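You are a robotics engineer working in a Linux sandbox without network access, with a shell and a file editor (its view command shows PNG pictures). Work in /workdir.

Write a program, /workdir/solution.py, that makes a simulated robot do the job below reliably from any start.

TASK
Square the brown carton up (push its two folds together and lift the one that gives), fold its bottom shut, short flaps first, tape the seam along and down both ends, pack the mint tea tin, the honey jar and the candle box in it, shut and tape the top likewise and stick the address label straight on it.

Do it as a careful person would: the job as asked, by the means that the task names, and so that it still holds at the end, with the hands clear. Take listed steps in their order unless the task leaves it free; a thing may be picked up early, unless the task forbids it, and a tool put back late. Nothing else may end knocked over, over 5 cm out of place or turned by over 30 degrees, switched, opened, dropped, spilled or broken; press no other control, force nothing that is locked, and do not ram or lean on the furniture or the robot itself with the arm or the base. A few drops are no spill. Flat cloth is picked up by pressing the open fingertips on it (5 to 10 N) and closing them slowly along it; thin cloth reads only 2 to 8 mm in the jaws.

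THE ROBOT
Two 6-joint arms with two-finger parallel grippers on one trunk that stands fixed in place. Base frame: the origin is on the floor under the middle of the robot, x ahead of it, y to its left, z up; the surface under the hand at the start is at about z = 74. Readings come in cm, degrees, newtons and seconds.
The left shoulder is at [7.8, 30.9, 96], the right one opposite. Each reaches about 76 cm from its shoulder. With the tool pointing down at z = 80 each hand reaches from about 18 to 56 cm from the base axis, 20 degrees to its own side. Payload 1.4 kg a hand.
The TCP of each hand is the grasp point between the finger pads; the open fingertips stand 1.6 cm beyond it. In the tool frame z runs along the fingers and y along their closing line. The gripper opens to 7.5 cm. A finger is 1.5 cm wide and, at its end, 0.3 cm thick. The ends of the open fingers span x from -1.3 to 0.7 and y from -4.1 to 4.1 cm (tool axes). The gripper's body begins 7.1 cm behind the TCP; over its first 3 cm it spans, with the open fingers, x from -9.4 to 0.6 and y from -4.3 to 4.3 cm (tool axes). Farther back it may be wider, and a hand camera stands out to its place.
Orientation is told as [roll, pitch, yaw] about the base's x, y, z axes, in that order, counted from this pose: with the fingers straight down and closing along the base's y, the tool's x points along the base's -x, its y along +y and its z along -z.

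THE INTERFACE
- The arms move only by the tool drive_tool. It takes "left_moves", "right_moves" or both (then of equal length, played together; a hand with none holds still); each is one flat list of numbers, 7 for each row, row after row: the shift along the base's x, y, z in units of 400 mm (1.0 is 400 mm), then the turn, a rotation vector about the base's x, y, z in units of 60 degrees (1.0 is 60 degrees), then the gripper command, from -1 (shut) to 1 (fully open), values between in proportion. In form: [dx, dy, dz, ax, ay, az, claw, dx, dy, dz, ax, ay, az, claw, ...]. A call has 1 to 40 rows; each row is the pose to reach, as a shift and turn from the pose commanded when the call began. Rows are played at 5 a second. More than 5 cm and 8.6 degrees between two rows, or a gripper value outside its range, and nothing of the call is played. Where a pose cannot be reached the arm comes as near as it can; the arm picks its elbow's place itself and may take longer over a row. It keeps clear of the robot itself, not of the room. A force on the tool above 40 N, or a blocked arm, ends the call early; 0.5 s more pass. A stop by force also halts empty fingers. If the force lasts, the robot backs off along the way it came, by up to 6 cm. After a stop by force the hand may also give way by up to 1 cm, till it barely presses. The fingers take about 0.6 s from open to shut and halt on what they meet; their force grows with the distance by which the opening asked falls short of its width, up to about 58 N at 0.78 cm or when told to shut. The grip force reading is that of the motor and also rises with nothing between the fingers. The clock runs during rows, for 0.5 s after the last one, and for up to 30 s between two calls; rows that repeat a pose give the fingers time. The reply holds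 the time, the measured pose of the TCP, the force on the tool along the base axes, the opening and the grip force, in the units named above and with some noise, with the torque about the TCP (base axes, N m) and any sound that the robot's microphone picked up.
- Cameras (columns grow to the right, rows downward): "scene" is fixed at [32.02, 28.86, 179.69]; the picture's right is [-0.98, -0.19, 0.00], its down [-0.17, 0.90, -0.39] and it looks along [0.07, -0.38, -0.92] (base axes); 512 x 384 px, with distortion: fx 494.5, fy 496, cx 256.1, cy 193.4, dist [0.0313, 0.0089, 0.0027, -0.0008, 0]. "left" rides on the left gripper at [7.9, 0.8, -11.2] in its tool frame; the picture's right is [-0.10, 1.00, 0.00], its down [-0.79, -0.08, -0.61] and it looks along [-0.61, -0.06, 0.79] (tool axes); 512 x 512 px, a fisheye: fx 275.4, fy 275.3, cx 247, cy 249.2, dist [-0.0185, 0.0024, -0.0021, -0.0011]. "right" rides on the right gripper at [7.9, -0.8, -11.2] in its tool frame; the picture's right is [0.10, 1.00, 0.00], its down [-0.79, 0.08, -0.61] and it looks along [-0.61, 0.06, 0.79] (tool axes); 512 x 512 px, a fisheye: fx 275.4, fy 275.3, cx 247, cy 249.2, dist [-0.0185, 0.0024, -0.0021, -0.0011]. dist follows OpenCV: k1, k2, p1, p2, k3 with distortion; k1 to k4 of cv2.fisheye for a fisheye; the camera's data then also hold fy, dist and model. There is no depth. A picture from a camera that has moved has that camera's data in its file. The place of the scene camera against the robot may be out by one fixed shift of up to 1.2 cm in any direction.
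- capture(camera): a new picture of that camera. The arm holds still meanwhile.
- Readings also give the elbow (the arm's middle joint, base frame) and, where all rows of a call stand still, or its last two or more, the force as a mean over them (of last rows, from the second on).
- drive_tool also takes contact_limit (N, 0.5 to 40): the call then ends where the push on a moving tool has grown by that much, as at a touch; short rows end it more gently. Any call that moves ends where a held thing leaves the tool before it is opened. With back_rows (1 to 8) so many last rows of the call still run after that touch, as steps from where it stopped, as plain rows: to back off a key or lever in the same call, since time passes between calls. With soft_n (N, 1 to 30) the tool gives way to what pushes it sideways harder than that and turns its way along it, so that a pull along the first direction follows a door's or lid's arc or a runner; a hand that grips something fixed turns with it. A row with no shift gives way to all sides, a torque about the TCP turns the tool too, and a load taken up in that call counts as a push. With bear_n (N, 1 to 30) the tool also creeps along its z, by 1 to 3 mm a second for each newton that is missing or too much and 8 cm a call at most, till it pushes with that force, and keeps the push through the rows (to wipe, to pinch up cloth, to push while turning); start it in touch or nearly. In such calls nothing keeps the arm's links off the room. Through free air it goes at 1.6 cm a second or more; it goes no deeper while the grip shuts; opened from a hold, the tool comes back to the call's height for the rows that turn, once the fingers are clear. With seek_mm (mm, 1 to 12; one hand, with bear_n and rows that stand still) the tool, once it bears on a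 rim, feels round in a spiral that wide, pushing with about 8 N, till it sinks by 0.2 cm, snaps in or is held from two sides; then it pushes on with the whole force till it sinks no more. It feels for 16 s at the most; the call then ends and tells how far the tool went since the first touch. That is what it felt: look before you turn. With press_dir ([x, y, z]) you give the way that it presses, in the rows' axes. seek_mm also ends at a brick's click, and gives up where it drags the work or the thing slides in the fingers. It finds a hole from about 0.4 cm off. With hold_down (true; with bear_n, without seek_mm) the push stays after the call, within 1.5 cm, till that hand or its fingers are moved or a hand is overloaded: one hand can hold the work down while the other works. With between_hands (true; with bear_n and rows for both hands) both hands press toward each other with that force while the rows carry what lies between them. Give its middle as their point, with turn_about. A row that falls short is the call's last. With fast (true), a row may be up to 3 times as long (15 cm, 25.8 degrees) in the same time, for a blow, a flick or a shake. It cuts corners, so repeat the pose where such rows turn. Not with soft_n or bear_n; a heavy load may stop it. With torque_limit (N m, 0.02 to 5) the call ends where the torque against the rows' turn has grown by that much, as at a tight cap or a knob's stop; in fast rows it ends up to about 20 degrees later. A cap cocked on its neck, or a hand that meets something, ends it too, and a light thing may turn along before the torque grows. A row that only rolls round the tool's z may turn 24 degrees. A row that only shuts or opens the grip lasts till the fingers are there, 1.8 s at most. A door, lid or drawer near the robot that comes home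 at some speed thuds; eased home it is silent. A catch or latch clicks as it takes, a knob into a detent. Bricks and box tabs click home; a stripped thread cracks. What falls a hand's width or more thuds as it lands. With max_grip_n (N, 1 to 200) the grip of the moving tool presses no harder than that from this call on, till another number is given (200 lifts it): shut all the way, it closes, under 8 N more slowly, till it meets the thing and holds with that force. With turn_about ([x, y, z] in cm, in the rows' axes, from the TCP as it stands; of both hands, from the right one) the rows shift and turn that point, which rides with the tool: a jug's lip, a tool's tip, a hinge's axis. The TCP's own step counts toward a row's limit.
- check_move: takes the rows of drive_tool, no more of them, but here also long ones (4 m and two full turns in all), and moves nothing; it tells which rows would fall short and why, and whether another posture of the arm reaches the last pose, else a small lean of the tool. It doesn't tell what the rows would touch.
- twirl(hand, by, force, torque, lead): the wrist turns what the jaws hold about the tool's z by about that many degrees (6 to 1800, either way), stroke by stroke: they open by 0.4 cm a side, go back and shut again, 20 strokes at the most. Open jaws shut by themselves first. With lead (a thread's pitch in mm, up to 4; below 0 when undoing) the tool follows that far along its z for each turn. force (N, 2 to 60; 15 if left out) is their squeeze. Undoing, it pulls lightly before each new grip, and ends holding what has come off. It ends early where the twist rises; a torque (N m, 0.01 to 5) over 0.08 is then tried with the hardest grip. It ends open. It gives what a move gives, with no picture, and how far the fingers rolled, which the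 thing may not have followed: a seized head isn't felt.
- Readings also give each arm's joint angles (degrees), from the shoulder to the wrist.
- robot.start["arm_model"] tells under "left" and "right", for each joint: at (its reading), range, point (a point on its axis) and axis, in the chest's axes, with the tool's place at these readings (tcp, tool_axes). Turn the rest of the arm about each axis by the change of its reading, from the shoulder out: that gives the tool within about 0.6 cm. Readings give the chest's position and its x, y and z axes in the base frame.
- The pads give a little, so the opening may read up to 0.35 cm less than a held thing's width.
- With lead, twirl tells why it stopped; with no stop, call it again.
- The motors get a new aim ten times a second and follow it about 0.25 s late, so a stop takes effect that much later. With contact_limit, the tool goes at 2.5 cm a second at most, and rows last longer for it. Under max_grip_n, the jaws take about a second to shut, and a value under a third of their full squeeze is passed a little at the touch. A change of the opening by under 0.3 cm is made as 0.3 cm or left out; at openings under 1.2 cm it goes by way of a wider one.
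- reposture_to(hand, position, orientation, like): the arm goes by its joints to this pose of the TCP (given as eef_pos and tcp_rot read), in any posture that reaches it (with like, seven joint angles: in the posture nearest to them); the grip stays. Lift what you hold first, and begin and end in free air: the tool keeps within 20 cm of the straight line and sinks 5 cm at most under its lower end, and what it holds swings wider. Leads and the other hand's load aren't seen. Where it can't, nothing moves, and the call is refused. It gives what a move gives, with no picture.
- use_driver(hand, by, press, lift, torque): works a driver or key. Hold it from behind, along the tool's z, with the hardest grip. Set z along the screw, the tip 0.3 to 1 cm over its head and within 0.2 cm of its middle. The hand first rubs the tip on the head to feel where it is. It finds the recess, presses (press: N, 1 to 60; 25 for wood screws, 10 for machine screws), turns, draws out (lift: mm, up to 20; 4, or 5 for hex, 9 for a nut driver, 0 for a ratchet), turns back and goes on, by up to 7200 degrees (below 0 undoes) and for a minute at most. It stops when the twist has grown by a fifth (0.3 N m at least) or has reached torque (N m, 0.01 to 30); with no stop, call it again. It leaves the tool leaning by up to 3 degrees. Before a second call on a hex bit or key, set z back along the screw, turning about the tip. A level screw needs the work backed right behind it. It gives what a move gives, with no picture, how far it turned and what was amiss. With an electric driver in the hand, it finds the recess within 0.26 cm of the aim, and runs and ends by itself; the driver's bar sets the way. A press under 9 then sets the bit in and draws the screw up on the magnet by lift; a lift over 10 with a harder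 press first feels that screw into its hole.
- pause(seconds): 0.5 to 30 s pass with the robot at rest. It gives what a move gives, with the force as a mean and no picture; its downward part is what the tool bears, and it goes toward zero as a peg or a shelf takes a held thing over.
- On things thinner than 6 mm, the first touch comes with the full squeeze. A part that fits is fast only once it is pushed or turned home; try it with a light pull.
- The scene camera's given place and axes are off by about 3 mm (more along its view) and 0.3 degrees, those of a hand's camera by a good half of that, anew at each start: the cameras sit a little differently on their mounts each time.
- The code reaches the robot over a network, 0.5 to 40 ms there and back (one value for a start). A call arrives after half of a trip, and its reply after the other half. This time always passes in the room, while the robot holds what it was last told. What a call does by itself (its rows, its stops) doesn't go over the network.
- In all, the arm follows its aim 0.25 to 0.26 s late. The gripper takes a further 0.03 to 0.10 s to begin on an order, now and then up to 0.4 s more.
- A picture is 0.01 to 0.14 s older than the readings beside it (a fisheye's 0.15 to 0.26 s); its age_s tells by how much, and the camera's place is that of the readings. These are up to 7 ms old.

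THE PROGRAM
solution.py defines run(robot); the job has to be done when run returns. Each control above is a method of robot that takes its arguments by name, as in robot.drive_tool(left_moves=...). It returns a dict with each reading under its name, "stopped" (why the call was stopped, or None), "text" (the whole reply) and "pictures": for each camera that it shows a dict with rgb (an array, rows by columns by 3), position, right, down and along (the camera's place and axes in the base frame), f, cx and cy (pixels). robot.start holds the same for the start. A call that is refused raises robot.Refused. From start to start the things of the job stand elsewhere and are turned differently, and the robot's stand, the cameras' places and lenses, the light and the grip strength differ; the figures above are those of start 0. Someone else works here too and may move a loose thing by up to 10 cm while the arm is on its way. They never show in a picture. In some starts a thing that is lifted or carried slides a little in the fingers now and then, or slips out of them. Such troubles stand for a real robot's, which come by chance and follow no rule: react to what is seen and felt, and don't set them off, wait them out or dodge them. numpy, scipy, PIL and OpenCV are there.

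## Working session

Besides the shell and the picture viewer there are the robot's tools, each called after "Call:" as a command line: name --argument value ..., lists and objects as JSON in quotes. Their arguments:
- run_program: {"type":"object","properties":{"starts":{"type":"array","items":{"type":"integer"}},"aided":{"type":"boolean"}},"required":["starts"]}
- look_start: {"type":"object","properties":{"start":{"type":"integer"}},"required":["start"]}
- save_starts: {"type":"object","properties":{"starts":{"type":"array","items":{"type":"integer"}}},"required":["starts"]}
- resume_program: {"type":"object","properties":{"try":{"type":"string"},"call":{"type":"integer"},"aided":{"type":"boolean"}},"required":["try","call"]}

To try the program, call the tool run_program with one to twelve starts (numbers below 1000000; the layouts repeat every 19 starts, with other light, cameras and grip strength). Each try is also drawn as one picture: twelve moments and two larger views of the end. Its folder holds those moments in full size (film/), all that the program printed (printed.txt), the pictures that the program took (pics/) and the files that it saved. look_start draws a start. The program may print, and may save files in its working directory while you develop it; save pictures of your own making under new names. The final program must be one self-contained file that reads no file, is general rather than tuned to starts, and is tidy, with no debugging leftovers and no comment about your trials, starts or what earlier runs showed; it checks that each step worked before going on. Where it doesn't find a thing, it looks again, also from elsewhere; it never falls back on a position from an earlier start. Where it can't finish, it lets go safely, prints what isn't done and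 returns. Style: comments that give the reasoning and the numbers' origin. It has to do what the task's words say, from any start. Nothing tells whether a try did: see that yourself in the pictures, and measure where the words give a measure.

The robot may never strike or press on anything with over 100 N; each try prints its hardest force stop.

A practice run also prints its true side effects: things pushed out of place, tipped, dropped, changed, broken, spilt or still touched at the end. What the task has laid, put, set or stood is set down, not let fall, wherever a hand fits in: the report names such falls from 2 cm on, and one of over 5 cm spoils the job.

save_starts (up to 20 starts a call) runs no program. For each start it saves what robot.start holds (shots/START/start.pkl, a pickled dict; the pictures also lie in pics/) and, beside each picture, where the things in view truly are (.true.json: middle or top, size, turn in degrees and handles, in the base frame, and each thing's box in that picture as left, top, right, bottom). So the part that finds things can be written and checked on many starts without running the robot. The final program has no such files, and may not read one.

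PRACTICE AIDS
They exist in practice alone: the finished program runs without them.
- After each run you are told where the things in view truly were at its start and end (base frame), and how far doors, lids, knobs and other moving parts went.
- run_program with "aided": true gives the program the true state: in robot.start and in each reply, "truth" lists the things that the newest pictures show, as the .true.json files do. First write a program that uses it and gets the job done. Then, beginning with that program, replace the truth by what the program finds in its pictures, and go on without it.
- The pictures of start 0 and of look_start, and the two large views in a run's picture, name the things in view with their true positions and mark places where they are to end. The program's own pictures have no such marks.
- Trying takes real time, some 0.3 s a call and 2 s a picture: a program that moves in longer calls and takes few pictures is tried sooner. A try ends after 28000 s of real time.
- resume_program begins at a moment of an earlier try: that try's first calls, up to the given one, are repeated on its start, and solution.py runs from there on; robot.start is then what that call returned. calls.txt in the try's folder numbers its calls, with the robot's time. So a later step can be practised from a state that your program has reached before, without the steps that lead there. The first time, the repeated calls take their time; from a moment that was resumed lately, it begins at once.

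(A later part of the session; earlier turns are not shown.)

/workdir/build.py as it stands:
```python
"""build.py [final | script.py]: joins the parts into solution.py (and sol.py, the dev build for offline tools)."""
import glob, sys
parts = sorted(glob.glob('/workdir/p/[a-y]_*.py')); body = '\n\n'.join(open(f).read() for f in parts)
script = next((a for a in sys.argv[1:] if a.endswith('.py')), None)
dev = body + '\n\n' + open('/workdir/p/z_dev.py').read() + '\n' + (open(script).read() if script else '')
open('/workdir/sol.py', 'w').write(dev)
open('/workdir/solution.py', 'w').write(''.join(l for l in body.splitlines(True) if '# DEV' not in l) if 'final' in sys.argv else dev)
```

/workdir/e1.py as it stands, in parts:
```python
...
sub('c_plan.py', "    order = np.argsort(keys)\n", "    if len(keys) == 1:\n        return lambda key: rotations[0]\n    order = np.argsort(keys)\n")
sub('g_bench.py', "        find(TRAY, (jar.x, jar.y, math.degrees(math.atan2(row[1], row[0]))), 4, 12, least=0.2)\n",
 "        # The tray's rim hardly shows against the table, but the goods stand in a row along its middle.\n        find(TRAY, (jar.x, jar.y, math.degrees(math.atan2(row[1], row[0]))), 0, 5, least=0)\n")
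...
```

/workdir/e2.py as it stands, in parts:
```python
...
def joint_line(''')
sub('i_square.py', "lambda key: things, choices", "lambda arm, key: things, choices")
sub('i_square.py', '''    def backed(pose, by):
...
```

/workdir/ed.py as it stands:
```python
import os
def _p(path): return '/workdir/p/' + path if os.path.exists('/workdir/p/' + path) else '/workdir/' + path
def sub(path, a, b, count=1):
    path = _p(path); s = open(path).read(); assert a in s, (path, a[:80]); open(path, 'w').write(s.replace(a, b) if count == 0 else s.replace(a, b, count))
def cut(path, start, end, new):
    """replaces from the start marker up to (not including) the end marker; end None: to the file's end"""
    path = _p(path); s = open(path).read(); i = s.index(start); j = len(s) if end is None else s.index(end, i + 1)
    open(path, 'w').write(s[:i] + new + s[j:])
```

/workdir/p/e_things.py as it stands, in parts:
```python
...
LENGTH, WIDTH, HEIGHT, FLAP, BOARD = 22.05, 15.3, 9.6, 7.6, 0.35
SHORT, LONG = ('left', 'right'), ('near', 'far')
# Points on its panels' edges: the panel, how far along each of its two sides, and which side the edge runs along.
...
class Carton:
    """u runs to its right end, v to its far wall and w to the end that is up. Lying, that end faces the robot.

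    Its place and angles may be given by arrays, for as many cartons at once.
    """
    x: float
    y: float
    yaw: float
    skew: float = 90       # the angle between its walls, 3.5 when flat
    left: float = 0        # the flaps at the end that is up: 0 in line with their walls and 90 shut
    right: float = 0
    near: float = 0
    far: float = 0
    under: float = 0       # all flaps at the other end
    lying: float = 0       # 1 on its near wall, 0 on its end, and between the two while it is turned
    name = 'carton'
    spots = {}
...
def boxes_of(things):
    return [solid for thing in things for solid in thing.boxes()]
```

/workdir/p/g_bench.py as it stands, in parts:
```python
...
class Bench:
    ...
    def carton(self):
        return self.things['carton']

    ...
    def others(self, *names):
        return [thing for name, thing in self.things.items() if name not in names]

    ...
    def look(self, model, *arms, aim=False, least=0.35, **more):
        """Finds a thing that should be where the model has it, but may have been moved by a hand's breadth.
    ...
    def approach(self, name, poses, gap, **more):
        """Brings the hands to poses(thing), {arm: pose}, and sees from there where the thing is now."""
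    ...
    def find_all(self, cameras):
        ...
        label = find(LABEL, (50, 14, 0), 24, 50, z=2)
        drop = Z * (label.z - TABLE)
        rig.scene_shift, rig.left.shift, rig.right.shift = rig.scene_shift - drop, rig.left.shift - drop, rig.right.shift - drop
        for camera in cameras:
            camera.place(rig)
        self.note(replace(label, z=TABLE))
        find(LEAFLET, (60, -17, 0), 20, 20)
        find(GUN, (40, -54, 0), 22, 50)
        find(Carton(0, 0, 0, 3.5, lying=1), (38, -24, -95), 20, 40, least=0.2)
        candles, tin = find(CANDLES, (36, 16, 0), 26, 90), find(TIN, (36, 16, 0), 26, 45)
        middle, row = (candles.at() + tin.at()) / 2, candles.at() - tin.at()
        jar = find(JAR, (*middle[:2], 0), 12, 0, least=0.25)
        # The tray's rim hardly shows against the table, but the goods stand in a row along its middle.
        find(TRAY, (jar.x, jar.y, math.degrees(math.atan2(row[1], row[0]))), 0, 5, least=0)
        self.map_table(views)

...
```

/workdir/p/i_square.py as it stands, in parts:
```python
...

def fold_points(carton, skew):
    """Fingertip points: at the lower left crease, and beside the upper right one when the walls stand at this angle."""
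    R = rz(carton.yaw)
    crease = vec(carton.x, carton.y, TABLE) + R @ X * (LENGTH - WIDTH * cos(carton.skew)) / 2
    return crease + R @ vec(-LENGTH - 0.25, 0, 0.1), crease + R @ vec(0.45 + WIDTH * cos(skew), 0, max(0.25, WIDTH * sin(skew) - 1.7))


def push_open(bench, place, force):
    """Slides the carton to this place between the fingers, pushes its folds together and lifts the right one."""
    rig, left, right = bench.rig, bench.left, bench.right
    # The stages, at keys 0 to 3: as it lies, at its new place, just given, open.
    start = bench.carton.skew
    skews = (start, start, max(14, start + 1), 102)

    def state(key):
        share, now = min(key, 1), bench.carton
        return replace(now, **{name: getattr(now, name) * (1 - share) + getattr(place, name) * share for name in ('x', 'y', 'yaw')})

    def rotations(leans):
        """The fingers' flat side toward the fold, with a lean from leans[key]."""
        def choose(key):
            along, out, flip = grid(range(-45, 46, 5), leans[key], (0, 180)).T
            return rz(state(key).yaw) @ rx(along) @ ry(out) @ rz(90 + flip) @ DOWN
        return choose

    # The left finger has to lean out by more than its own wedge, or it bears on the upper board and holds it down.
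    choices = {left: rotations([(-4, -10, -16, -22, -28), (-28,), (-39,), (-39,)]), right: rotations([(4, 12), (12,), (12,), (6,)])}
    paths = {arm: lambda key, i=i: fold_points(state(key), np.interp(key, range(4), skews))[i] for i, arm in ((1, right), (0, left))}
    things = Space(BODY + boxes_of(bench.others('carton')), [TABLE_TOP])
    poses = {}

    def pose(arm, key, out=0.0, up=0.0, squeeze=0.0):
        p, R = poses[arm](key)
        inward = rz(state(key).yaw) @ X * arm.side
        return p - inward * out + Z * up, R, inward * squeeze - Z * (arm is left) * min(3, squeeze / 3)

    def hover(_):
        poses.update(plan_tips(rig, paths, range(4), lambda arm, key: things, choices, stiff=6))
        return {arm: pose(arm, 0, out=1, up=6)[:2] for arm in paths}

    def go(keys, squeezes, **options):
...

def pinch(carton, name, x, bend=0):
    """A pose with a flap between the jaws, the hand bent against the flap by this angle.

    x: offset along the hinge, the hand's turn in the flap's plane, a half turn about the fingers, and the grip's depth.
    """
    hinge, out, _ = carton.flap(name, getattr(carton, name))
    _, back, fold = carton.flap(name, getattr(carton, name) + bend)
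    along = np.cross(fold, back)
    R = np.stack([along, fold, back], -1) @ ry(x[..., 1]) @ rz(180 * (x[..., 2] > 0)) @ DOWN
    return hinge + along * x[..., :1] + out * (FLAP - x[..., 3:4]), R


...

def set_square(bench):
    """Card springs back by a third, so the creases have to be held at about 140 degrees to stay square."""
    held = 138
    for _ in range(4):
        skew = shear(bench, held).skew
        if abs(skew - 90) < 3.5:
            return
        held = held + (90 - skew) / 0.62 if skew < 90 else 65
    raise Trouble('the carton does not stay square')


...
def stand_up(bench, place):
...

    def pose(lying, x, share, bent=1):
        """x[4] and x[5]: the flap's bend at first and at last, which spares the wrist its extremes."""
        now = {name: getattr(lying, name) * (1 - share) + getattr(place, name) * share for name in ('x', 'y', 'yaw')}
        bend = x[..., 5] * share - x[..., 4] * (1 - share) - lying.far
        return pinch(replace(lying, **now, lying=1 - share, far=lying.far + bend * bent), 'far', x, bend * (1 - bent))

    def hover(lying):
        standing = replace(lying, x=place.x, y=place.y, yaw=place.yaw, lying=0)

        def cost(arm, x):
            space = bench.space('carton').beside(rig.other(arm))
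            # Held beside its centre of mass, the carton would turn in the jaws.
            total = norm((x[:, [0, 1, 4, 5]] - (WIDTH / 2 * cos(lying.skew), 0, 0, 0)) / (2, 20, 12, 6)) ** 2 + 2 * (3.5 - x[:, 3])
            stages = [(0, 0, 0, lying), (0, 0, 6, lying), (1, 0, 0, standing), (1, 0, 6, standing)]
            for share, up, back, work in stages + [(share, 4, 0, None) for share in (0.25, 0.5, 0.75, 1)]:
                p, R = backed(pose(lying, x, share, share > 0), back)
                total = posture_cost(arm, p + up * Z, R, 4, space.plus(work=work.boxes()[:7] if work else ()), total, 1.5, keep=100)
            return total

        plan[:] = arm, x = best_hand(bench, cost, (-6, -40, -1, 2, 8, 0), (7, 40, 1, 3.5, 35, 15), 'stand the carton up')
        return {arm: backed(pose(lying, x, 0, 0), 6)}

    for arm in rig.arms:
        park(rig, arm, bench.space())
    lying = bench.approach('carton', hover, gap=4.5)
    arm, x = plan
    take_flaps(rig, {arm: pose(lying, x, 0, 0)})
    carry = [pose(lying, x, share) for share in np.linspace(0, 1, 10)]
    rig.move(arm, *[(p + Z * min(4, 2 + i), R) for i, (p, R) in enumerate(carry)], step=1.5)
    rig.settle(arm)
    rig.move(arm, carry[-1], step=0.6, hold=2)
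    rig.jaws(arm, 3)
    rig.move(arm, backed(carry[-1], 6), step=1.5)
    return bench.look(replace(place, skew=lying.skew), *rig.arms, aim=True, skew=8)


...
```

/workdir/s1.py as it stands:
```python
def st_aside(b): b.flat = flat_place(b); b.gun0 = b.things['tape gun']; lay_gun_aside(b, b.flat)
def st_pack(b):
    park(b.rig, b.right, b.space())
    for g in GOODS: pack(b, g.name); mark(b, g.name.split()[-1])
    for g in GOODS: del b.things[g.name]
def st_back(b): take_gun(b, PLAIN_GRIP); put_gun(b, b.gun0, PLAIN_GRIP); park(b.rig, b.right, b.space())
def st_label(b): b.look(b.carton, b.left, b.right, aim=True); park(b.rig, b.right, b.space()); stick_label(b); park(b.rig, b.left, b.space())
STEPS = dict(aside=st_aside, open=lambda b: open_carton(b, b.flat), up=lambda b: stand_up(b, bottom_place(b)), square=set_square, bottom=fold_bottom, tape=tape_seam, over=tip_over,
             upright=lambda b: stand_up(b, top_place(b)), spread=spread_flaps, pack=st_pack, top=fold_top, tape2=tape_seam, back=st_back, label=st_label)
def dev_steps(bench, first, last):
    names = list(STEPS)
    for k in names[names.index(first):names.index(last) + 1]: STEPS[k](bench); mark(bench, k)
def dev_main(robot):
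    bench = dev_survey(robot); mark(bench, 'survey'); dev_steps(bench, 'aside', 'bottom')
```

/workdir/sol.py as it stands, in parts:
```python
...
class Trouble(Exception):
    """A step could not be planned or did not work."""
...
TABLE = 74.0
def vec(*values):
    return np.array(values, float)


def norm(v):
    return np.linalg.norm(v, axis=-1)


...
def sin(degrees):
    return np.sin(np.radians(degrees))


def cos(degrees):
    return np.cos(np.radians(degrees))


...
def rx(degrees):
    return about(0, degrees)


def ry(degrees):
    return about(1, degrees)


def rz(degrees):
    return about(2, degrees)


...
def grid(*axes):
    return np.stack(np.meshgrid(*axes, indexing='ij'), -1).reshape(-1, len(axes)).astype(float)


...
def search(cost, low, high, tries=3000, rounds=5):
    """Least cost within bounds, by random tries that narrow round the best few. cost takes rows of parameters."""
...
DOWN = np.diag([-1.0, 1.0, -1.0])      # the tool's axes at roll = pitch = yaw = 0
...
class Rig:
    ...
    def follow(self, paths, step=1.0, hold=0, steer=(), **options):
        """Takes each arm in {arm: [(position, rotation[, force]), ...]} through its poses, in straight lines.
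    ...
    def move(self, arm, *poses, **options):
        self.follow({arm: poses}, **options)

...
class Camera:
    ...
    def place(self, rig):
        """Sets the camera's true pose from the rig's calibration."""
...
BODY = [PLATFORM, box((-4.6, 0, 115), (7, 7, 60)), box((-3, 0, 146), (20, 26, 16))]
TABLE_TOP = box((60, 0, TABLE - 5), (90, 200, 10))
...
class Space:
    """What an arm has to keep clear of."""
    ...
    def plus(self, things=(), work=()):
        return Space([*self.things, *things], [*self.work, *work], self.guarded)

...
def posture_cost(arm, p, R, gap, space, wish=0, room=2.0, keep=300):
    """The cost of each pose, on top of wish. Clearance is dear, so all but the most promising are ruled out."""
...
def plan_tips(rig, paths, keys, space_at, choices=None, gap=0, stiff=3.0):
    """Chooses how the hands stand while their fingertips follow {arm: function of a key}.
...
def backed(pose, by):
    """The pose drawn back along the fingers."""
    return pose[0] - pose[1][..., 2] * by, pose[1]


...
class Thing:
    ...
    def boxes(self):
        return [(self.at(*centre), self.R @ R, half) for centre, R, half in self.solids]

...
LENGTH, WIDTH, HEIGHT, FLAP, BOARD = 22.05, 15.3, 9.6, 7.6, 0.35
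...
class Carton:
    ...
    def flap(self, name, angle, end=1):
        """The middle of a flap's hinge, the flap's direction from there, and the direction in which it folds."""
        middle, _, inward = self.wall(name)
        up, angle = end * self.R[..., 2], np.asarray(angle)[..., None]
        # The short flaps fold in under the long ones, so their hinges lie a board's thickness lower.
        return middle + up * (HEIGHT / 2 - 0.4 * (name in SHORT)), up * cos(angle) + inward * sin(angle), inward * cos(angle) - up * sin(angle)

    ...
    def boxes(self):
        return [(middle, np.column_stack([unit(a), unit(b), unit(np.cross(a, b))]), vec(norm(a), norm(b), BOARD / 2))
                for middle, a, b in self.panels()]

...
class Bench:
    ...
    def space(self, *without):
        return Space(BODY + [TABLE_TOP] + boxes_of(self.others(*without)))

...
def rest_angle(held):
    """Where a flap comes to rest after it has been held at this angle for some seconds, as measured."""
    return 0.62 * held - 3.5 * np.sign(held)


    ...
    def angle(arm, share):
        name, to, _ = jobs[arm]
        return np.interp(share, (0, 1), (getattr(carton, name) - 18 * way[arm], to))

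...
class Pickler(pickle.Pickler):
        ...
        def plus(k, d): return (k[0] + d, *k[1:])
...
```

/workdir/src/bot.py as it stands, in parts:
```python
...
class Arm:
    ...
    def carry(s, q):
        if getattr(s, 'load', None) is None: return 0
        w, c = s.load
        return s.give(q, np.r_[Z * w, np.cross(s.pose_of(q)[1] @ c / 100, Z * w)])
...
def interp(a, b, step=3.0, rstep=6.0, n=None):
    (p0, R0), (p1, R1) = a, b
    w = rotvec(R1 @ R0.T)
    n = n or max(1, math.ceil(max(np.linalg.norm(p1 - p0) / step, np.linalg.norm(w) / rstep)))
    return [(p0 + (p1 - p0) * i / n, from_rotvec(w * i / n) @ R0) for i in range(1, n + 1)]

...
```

```bash
cd /workdir; cat > e.py <<'EOF'
from ed import *
f = 'i_square.py'
cut(f, 'def fold_points', 'def pinch', '''def fold_points(carton, skew):
    """Fingertip points: at the lower left crease, and beside the upper right one when the walls stand at this angle.

    The flat carton gives at 15 to 25 N if the right finger bears on the upper board of its fold. On the lower one it locks.
    """
    R = rz(carton.yaw)
    crease = vec(carton.x, carton.y, TABLE) + R @ X * (LENGTH - WIDTH * cos(carton.skew)) / 2
    height = WIDTH * sin(skew) - np.interp(skew, (FLAT, 30), (0.3, 1.7))
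    return crease + R @ vec(-LENGTH - 0.25, 0, 0.1), crease + R @ vec(0.45 + WIDTH * cos(skew), 0, height)


def push_open(bench, place, force):
    """Slides the carton to this place between the fingers, pushes its folds together and lifts the right one."""
    rig, left, right = bench.rig, bench.left, bench.right
    # The stages, at keys 0 to 2: as it lies, at its new place, and open as far as the left finger lets it.
    start = bench.carton.skew if bench.carton.skew > 10 else FLAT
    skews = (start, start, 102)

    def state(key):
        share, now = min(key, 1), bench.carton
        return replace(now, **{name: getattr(now, name) * (1 - share) + getattr(place, name) * share for name in ('x', 'y', 'yaw')})

    def rotations(*leans):
        """The fingers' flat side toward the fold, with a lean from leans[key]."""
        def choose(key):
            along, out, flip = grid(range(-30, 31, 5), leans[key], (0, 180)).T
            return rz(state(key).yaw) @ rx(along) @ ry(out) @ rz(90 + flip) @ DOWN
        return choose

    # The left finger leans out of the rising wall's way. The right one stands upright: its wedge then meets the upper board.
    choices = {left: rotations((-4, -10, -16, -22, -28), (-30,), (-39,)), right: rotations((-4, 1), (1,), (6,))}
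    paths = {arm: lambda key, i=i: fold_points(state(key), np.interp(key, range(3), skews))[i] for i, arm in ((1, right), (0, left))}
    things = Space(BODY + boxes_of(bench.others('carton')), [TABLE_TOP])
    poses = {}

    def pose(arm, key, out=0.0, up=0.0, squeeze=0.0):
        p, R = poses[arm](key)
        inward = rz(state(key).yaw) @ X * arm.side
        # The left finger is kept on the table, or it rides up over the thin fold.
        return p - inward * out + Z * up, R, inward * squeeze + (inward * 2 - Z * 4) * (arm is left and up == 0)

    def hover(_):
        poses.update(plan_tips(rig, paths, range(3), lambda arm, key: things, choices, stiff=6))
        return {arm: pose(arm, 0, out=1, up=6)[:2] for arm in paths}

    def go(keys, squeezes, **options):
        rig.follow({arm: [pose(arm, key, squeeze=push) for key, push in np.broadcast(keys, squeezes)] for arm in paths}, **options)

    def swing(*angles):
        """The squeeze that holds the carton open falls as it opens, as in a toggle. Returns how much closer the fingers have come than planned."""
        angles = np.concatenate([np.linspace(a, b, 2 + int(abs(b - a) / 3)) for a, b in zip(angles, angles[1:])])
        keys = np.interp(angles, skews[1:], (1, 2))
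        go(keys, np.interp(angles, (FLAT, 10, 14, 22, 30, 45, 60, 72), (14, force, force - 2, 17, 11, 6, 3.5, 2)) if start == FLAT else 3)
        return slack()

    def slack():
        print('  slack', '%.1f' % ((left.lag - right.lag) @ rz(place.yaw) @ X))  # DEV
        return (left.lag - right.lag) @ rz(place.yaw) @ X

    bench.approach('carton', hover, gap=0, least=0.25)
    rig.follow({arm: [pose(arm, 0, out=1, up=1.5), pose(arm, 0, out=1, up=0.2), pose(arm, 0, out=1)] for arm in paths})
    for keys in ((0, 0, 0), np.linspace(0, 1, 9)):
        go(keys, 5 if start == FLAT else 2, step=0.6)
        if slack() > 3:
            raise Trouble("a finger slipped off the carton's fold")
    if start == FLAT:
        go(1, (8, 11, 14))
    opened = swing(*np.arange(start, 14, 1.5), max(start, 45)) > -1.2
    if opened:
        swing(45, skews[2])
        rig.robot.pause(seconds=8)
    last = np.interp(48 if opened else start, skews[1:], (1, 2))
    go(np.linspace(2 if opened else 1.4, last, 12), 0 if opened else 6)
    rig.follow({left: [pose(left, last, out=1.5, up=1.5)], right: [pose(right, last, out=2.5)]})
    skew = rest_angle(skews[2]) - 6 if opened else start
    x, y, _ = paths[left](1) + rz(place.yaw) @ X * (0.25 + (LENGTH + WIDTH * cos(skew)) / 2)
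    return bench.look(replace(place, x=x, y=y, skew=skew), left, right, aim=True, least=0.25, skew=skew / 4)


def open_carton(bench, place):
    for force in (25, 27, 29, 29):
        if push_open(bench, place, force).skew > 33:
            return
    raise Trouble('the carton does not open')


''')
sub('e_things.py', "SHORT, LONG =", "FLAT = 3.5             # the angle between its walls as it lies flat\nSHORT, LONG =")
sub('e_things.py', ", 3.5 when flat", "")
sub('g_bench.py', "Carton(0, 0, 0, 3.5,", "Carton(0, 0, 0, FLAT,")
sub('s1.py', "dev_steps(bench, 'aside', 'bottom')", "dev_steps(bench, 'aside', 'over')")
EOF
python3 e.py;  python3 build.py s1.py; python3 t2.py 0 5 12 18 9 8 3 1 2 4 6 7 10 11 13 14 15 16 17 up; ./lo.sh 85 5 "MARK open" | cut -c1-160 | grep -v "tips\|FLAPS" | awk 'NR>8' | grep -A100 "MARK up" | sed -n '1,24p'
```

```text
0 2s  @40,-30,-89(2) @42,-64,19(2) asid| 12/2 open| @36,-21,-58(0) 44 up|
5 2s  @43,-20,-78(0) @37,-53,17(3) asid| 10/2 open| @36,-21,-58(0) 16 up|
12 2s  @39,-20,-89(0) @38,-58,36(0) asid| 13/24 open| @36,-21,-57(0) 12 up|
18 2s  @41,-22,-85(0) @37,-60,10(1) asid| 13/7 open| @36,-20,-58(0) 13 up|
9 2s  @37,-25,-92(0) @34,-63,8(0) asid| 17/14 open| @32,-20,-65(5) 23 up|
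8 2s  @38,-29,-90(1) @44,-64,20(12) asid| 21/9 open| @35,-20,-59(0) 36 up|
3 2s  @40,-25,-95(1) @35,-58,8(4) asid| 11/4 open| @36,-21,-58(0) 9 up|
1 2s  @38,-28,-91(1) @41,-65,17(5) asid| 30/7 open| @36,-21,-58(0) 43 up|
2 2s  @39,-25,-91(2) @44,-60,31(4) asid| 14/15 open| @34,-21,-61(1) 16 up|
4 2s  @38,-32,-87(3) @37,-66,32(6) asid| 14/4 open| @36,-21,-58(0) 53 up|
6 2s  @42,-32,-89(3) @37,-65,19(6) asid| 12/7 open| @36,-21,-58(0) 19 up|
7 2s  @36,-32,-86(4) @42,-66,23(11) asid| 17/9 open| @37,-20,-58(17) 111 !! neither hand can stand the carton up ['<lambda>', 'stand_up', 'approach', 'hover', 'best_hand']
10 2s  @43,-28,-89(0) @33,-62,45(6) asid| 10/3 open| @36,-21,-58(0) 20 up|
11 2s  @39,-19,-90(0) @35,-58,34(0) asid| 15/2 open| @34,-21,-62(2) 11 up|
13 2s  @38,-23,-88(0) @32,-57,5(5) asid| 15/6 open| @36,-21,-58(0) 20 up|
14 2s  @38,-28,-86(0) @30,-67,21(4) asid| 14/6 open| @33,-21,-64(4) 68 up|
15 2s  @40,-32,-89(2) @39,-68,10(5) asid| 12/5 open| @35,-22,-58(0) 62 up|
16 2s  @39,-21,-91(0) @32,-58,34(2) asid| 12/3 open| @33,-21,-63(2) 10 up|
17 2s  @44,-24,-80(1) @48,-58,25(0) asid| 12/7 open| @40,-21,-58(3) 47 up|
MARK up call 153 cpu 22 clock None
  hand shear left [ 3.  50.   0.5  3.5] 7
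  hand shear right [-0.  -0.2 -0.7  3.5] 0
[154] l 41.6 -17.0 97.9 e -0.2 0.0 -0.5 F -0 0 1 | th=53 28.1 -22.5 86.4 y-58 t90
[155] r 26.6 -23.1 99.1 e -0.2 0.1 0.0 F 1 2 2 | th=53 28.1 -22.5 86.4 y-58 t90
  LOOK carton 35.8 -22.4 -58.0 skew 53 moved -0.1 -0.0 0.1 score 0.42 err -0.2 -0.2 0.0 0.0
[159] l 42.3 -22.0 94.6 e 0.8 0.3 0.4 F -7 8 -1 | r 29.0 -21.5 93.9 e 1.6 1.4 3.1 F -4 -1 12 | fb=12 lb=-6 Bt=4 ft=-3 th=44 30.6 -20.8 86.4 y-53 t90
[160] l 42.3 -22.0 94.6 e 1.4 0.2 -0.0 F 0 2 1 gap 0.29 | r 29.0 -21.5 93.9 e -0.5 0.0 -0.2 F -1 -2 5 gap 0.29 | fb=-27 Bb=-26 th=41 29.0 -20.9 86.4 y-57 t89
[161] l 44.0 -20.9 94.1 e -0.1 -0.4 0.6 F -2 0 1 gap 0.29 | r 27.3 -22.6 93.4 e 0.5 0.1 0.3 F 4 1 2 gap 0.29 | fb=-27 Bb=-29 th=48 28.5 -21.9 86.4 y-59 t88
[162] l 43.9 -19.0 94.1 e 0.2 -0.3 0.3 F 6 -8 2 gap 0.29 | r 27.4 -24.5 93.4 e 0.3 0.3 0.4 F -1 4 -1 gap 0.29 | fb=-30 Bb=-28 ft=3 th=61 28.1 -23.6 86.5 y-58 t9
[163] l 43.4 -17.2 94.1 e 0.3 -0.2 0.3 F 5 -8 0 gap 0.29 | r 27.9 -26.3 93.4 e 0.0 0.4 0.4 F -1 5 1 gap 0.29 | fb=-30 Bb=-28 ft=2 th=73 28.4 -25.1 86.5 y-57 t90
[164] l 42.5 -15.6 94.1 e 0.6 0.1 0.3 F 5 -6 2 gap 0.29 | r 28.8 -28.0 93.4 e -0.1 0.5 0.4 F -2 6 3 gap 0.29 | fb=-31 Bb=-28 th=87 29.2 -26.6 86.6 y-56 t90
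[165] l 41.1 -14.2 94.1 e 0.8 -0.0 0.3 F 6 -6 1 gap 0.29 | r 30.2 -29.3 93.4 e -0.4 0.4 0.3 F -3 6 4 gap 0.29 | fb=-31 Bb=-28 th=100 30.2 -28.1 86.5 y-56 t90
[166] l 39.5 -13.2 94.1 e 1.0 0.1 0.3 F 8 -4 0 gap 0.29 | r 31.8 -30.3 93.4 e -0.4 0.4 0.2 F -5 5 7 gap 0.29 | fb=-30 Bb=-27 ft=-2 th=113 31.8 -29.0 86.4 y-56 t
[167] l 37.7 -12.7 94.1 e 0.9 0.4 0.3 F 8 -2 2 gap 0.29 | r 33.6 -30.8 93.4 e -0.6 0.2 0.1 F -8 2 8 gap 0.29 | fb=-30 Bb=-27 ft=-3 th=128 33.5 -29.9 86.4 y-57 t
[168] l 37.7 -12.7 94.1 e 0.8 0.4 0.3 F 9 -1 3 gap 0.29 | r 33.6 -30.8 93.4 e -0.4 0.2 0.1 F -9 -1 11 gap 0.29 | fb=-30 Bb=-27 ft=-4 th=129 33.6 -29.9 86.4 y-57
[169] l 37.7 -12.7 94.1 e 0.7 0.3 0.2 F 8 2 3 gap 0.29 | r 33.6 -30.8 93.4 e -0.2 0.1 0.1 F -9 -0 10 gap 0.29 | fb=-30 Bb=-27 ft=-4 th=130 33.8 -30.1 86.4 y-57 
[171] l 42.9 -16.1 94.1 e 0.0 -0.1 0.2 F -6 6 -0 gap 0.29 | r 28.4 -27.4 93.4 e 0.2 -0.1 0.3 F 2 -4 3 gap 0.29 | fb=-30 Bb=-27 th=88 29.1 -27.0 86.4 y-58 t90
[172] l 42.0 -16.7 94.5 e 0.1 -0.1 -0.1 F 5 -5 -0 | r 29.3 -26.8 93.8 e -0.0 0.0 0.0 F -3 -1 -2 | fb=-15 Bb=-13 th=88 29.0 -27.0 86.4 y-59 t90
[173] l 41.2 -11.7 97.8 e 0.1 -0.1 0.2 F 6 -4 1 | r 26.7 -28.4 99.0 e 0.4 -0.1 0.2 F 1 2 -3 | fb=-15 Bb=-13 th=88 29.0 -27.0 86.4 y-59 t90
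[174] l 38.1 -8.0 103.3 e 0.0 0.0 -0.1 F -7 5 -4 | fb=-15 Bb=-13 th=88 29.0 -27.0 86.4 y-59 t90
[176] r 29.7 -30.8 103.0 e 0.1 0.1 0.0 F -2 3 -3 | fb=-15 Bb=-13 th=88 29.0 -27.0 86.4 y-59 t90
  LOOK carton 35.8 -22.6 -59.5 skew 87 moved -0.1 -0.1 -1.5 score 0.48 err -0.1 -0.2 0.0 -0.5
MARK square call 178 cpu 25 clock None
```

```bash
cd /workdir; cat > e.py <<'EOF'
from ed import *
f = 'i_square.py'
cut(f, 'def pinch', 'def set_square', '''def pinch(carton, name, x, bend=0, back=0):
    """A pose with a flap between the jaws, or that far back from there, the hand bent against the flap by this angle.

    x: offset along the hinge, the hand's turn in the flap's plane, a half turn about the fingers, and the grip's depth.
    """
    hinge, out, _ = carton.flap(name, getattr(carton, name))
    _, up, fold = carton.flap(name, getattr(carton, name) + bend)
    along = np.cross(fold, up)
    R = np.stack([along, fold, up], -1) @ ry(x[..., 1]) @ rz(180 * (x[..., 2] > 0)) @ DOWN
    return hinge + along * x[..., :1] + out * (FLAP + back - x[..., 3:4]), R


def take_flaps(rig, poses):
    """Shuts the jaws of each arm on a flap. poses(back): {arm: pose}."""
    rig.follow({arm: [poses(6)[arm], pose] for arm, pose in poses(0).items()})
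    if max(norm(arm.lag) for arm in poses(0)) > 1.8:
        raise Trouble("a finger met the edge of the carton's flap")
    for arm in poses(0):
        arm.grip = 0
    rig.follow({arm: [pose] for arm, pose in poses(0).items()}, hold=6, max_grip_n=30)
    if min(arm.gap for arm in poses(0)) < 0.15:
        raise Trouble("the fingers missed the carton's flap")


def shear(bench, held):
    """Each hand takes a long flap of the standing carton, and they move past each other till the walls meet at this angle.

    The flaps are bent outward meanwhile, which clears the way for the short ones.
    """
    rig, plans, names = bench.rig, {}, {bench.left: 'far', bench.right: 'near'}

    def spread(skew, angle=-30):
        return replace(bench.carton, skew=skew, near=angle, far=angle)

    def poses(carton, back=0):
        return {arm: pinch(carton, names[arm], x, 0, back) for arm, x in plans.items()}

    def hover(carton):
        for arm, name in names.items():
            def cost(x):
                total = norm(x[:, :2] / (3, 20)) ** 2 + 3 * (3.5 - x[:, 3])
                for now, back in ((carton, 0), (carton, 6), (spread(held), 0), (spread(90, rest_angle(-30)), 6)):
                    total = posture_cost(arm, *pinch(now, name, x, 0, back), 4.5, bench.space('carton').plus(work=now.boxes()[4:6]), total, 1.5, 100)
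                return total

            plans[arm], least = search(cost, (-6, -55, -1, 2.2), (6, 55, 1, 3.5), 800, 3)
            cost(plans[arm][None]); print('  hand shear', arm.name, plans[arm], '%.0f' % least)  # DEV
        return poses(carton, 6)

    def go(cartons, back=0, **options):
        rig.follow({arm: [poses(carton, back)[arm] for carton in cartons] for arm in plans}, **options)

    carton = bench.approach('carton', hover, gap=4.5, skew=4)
    take_flaps(rig, lambda back: poses(carton, back))
    go([spread(carton.skew)])
    go([spread(skew) for skew in np.linspace(carton.skew, held, 2 + int(abs(held - carton.skew) / 5))], hold=6, steer=rig.arms)
    rig.robot.pause(seconds=8)
    for arm in rig.arms:
        arm.trim = np.zeros(6)
    after = spread(90, rest_angle(-30) + 1)
    go([spread(skew) for skew in np.linspace(held, 90, 10)] + [after])
    for arm in rig.arms:
        arm.grip = 3.5
    go([after], hold=3)
    go([after], 6, step=1.5)
    return bench.look(after, *rig.arms, aim=True, skew=14)


''')
sub(f, "held = 138", "held = 142")
sub(f, "def pose(lying, x, share, bent=1):", "def pose(lying, x, share, bent=1, back=0):")
sub(f, "'far', x, bend * (1 - bent))", "'far', x, bend * (1 - bent), back)")
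sub(f, "p, R = backed(pose(lying, x, share, share > 0), back)", "p, R = pose(lying, x, share, share > 0, back)")
sub(f, "return {arm: backed(pose(lying, x, 0, 0), 6)}", "return {arm: pose(lying, x, 0, 0, 6)}")
sub(f, "take_flaps(rig, {arm: pose(lying, x, 0, 0)})", "take_flaps(rig, lambda back: {arm: pose(lying, x, 0, 0, back)})")
sub(f, "rig.move(arm, backed(carry[-1], 6), step=1.5)", "rig.move(arm, pose(lying, x, 1, 1, 6), step=1.5)")
EOF
python3 e.py;  python3 build.py s1.py; python3 t2.py 7 14 15 4 square -v | grep "hand \|place cart"
```

```text
  place carton 36.7 -32.5 -86.3 cost 4.5
  place carton 37.8 -20.6 -58.4 cost 16.9
      m 1 c 1.6      m 6 c -3.1      m 18 c 0.5      m 6 c 2.7      m 35 c 13.1      m 30 c 14.0      m 18 c 14.1      m 9 c 13.2  hand stand the carton up right [  5.4 -21.7   0.1   3.2  32.8  11.5] 215
!! neither hand can stand the carton up ['<lambda>', 'stand_up', 'approach', 'hover', 'best_hand']
  place carton 38.6 -28.2 -86.0 cost 0.5
  place carton 33.3 -21.7 -64.8 cost 4.0
      m 9 c 1.7      m 8 c -1.0      m 14 c 0.5      m 2 c 1.4      m 29 c 13.9      m 24 c 14.3      m 12 c 14.4      m 6 c 13.8  hand stand the carton up right [  5.8 -38.9   0.2   2.1  31.6  14.4] 88
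      m 27 c 1.9      m 10 c 4.6      m 49 c 3.3      m 26 c 5.9  hand shear left [ 2.2 50.4  1.   3.5] 7
      m 16 c 2.4      m 3 c 7.8      m 38 c 2.5      m 13 c 8.1  hand shear right [ 0.2 -1.  -0.7  3.5] 2
  place carton 40.6 -32.1 -89.2 cost 2.4
  place carton 35.9 -22.1 -58.4 cost 0.2
      m 4 c 0.3      m 2 c 0.2      m 17 c -0.8      m 4 c 4.4      m 40 c 13.3      m 33 c 14.5      m 18 c 14.3      m 8 c 13.4  hand stand the carton up right [ -0.9 -11.4   0.9   3.3  31.6  10.1] 101
!! neither hand can stand the carton up ['<lambda>', 'stand_up', 'approach', 'hover', 'best_hand']
  place carton 38.8 -32.3 -87.4 cost 2.7
  place carton 36.4 -21.6 -58.1 cost 0.1
      m 6 c 1.4      m 8 c -1.6      m 14 c 0.9      m 2 c 1.8      m 32 c 14.0      m 28 c 14.8      m 15 c 14.6      m 5 c 13.6  hand stand the carton up right [  6.  -31.4   0.5   3.5  29.   10.3] 107
!! neither hand can stand the carton up ['<lambda>', 'stand_up', 'approach', 'hover', 'best_hand']
```

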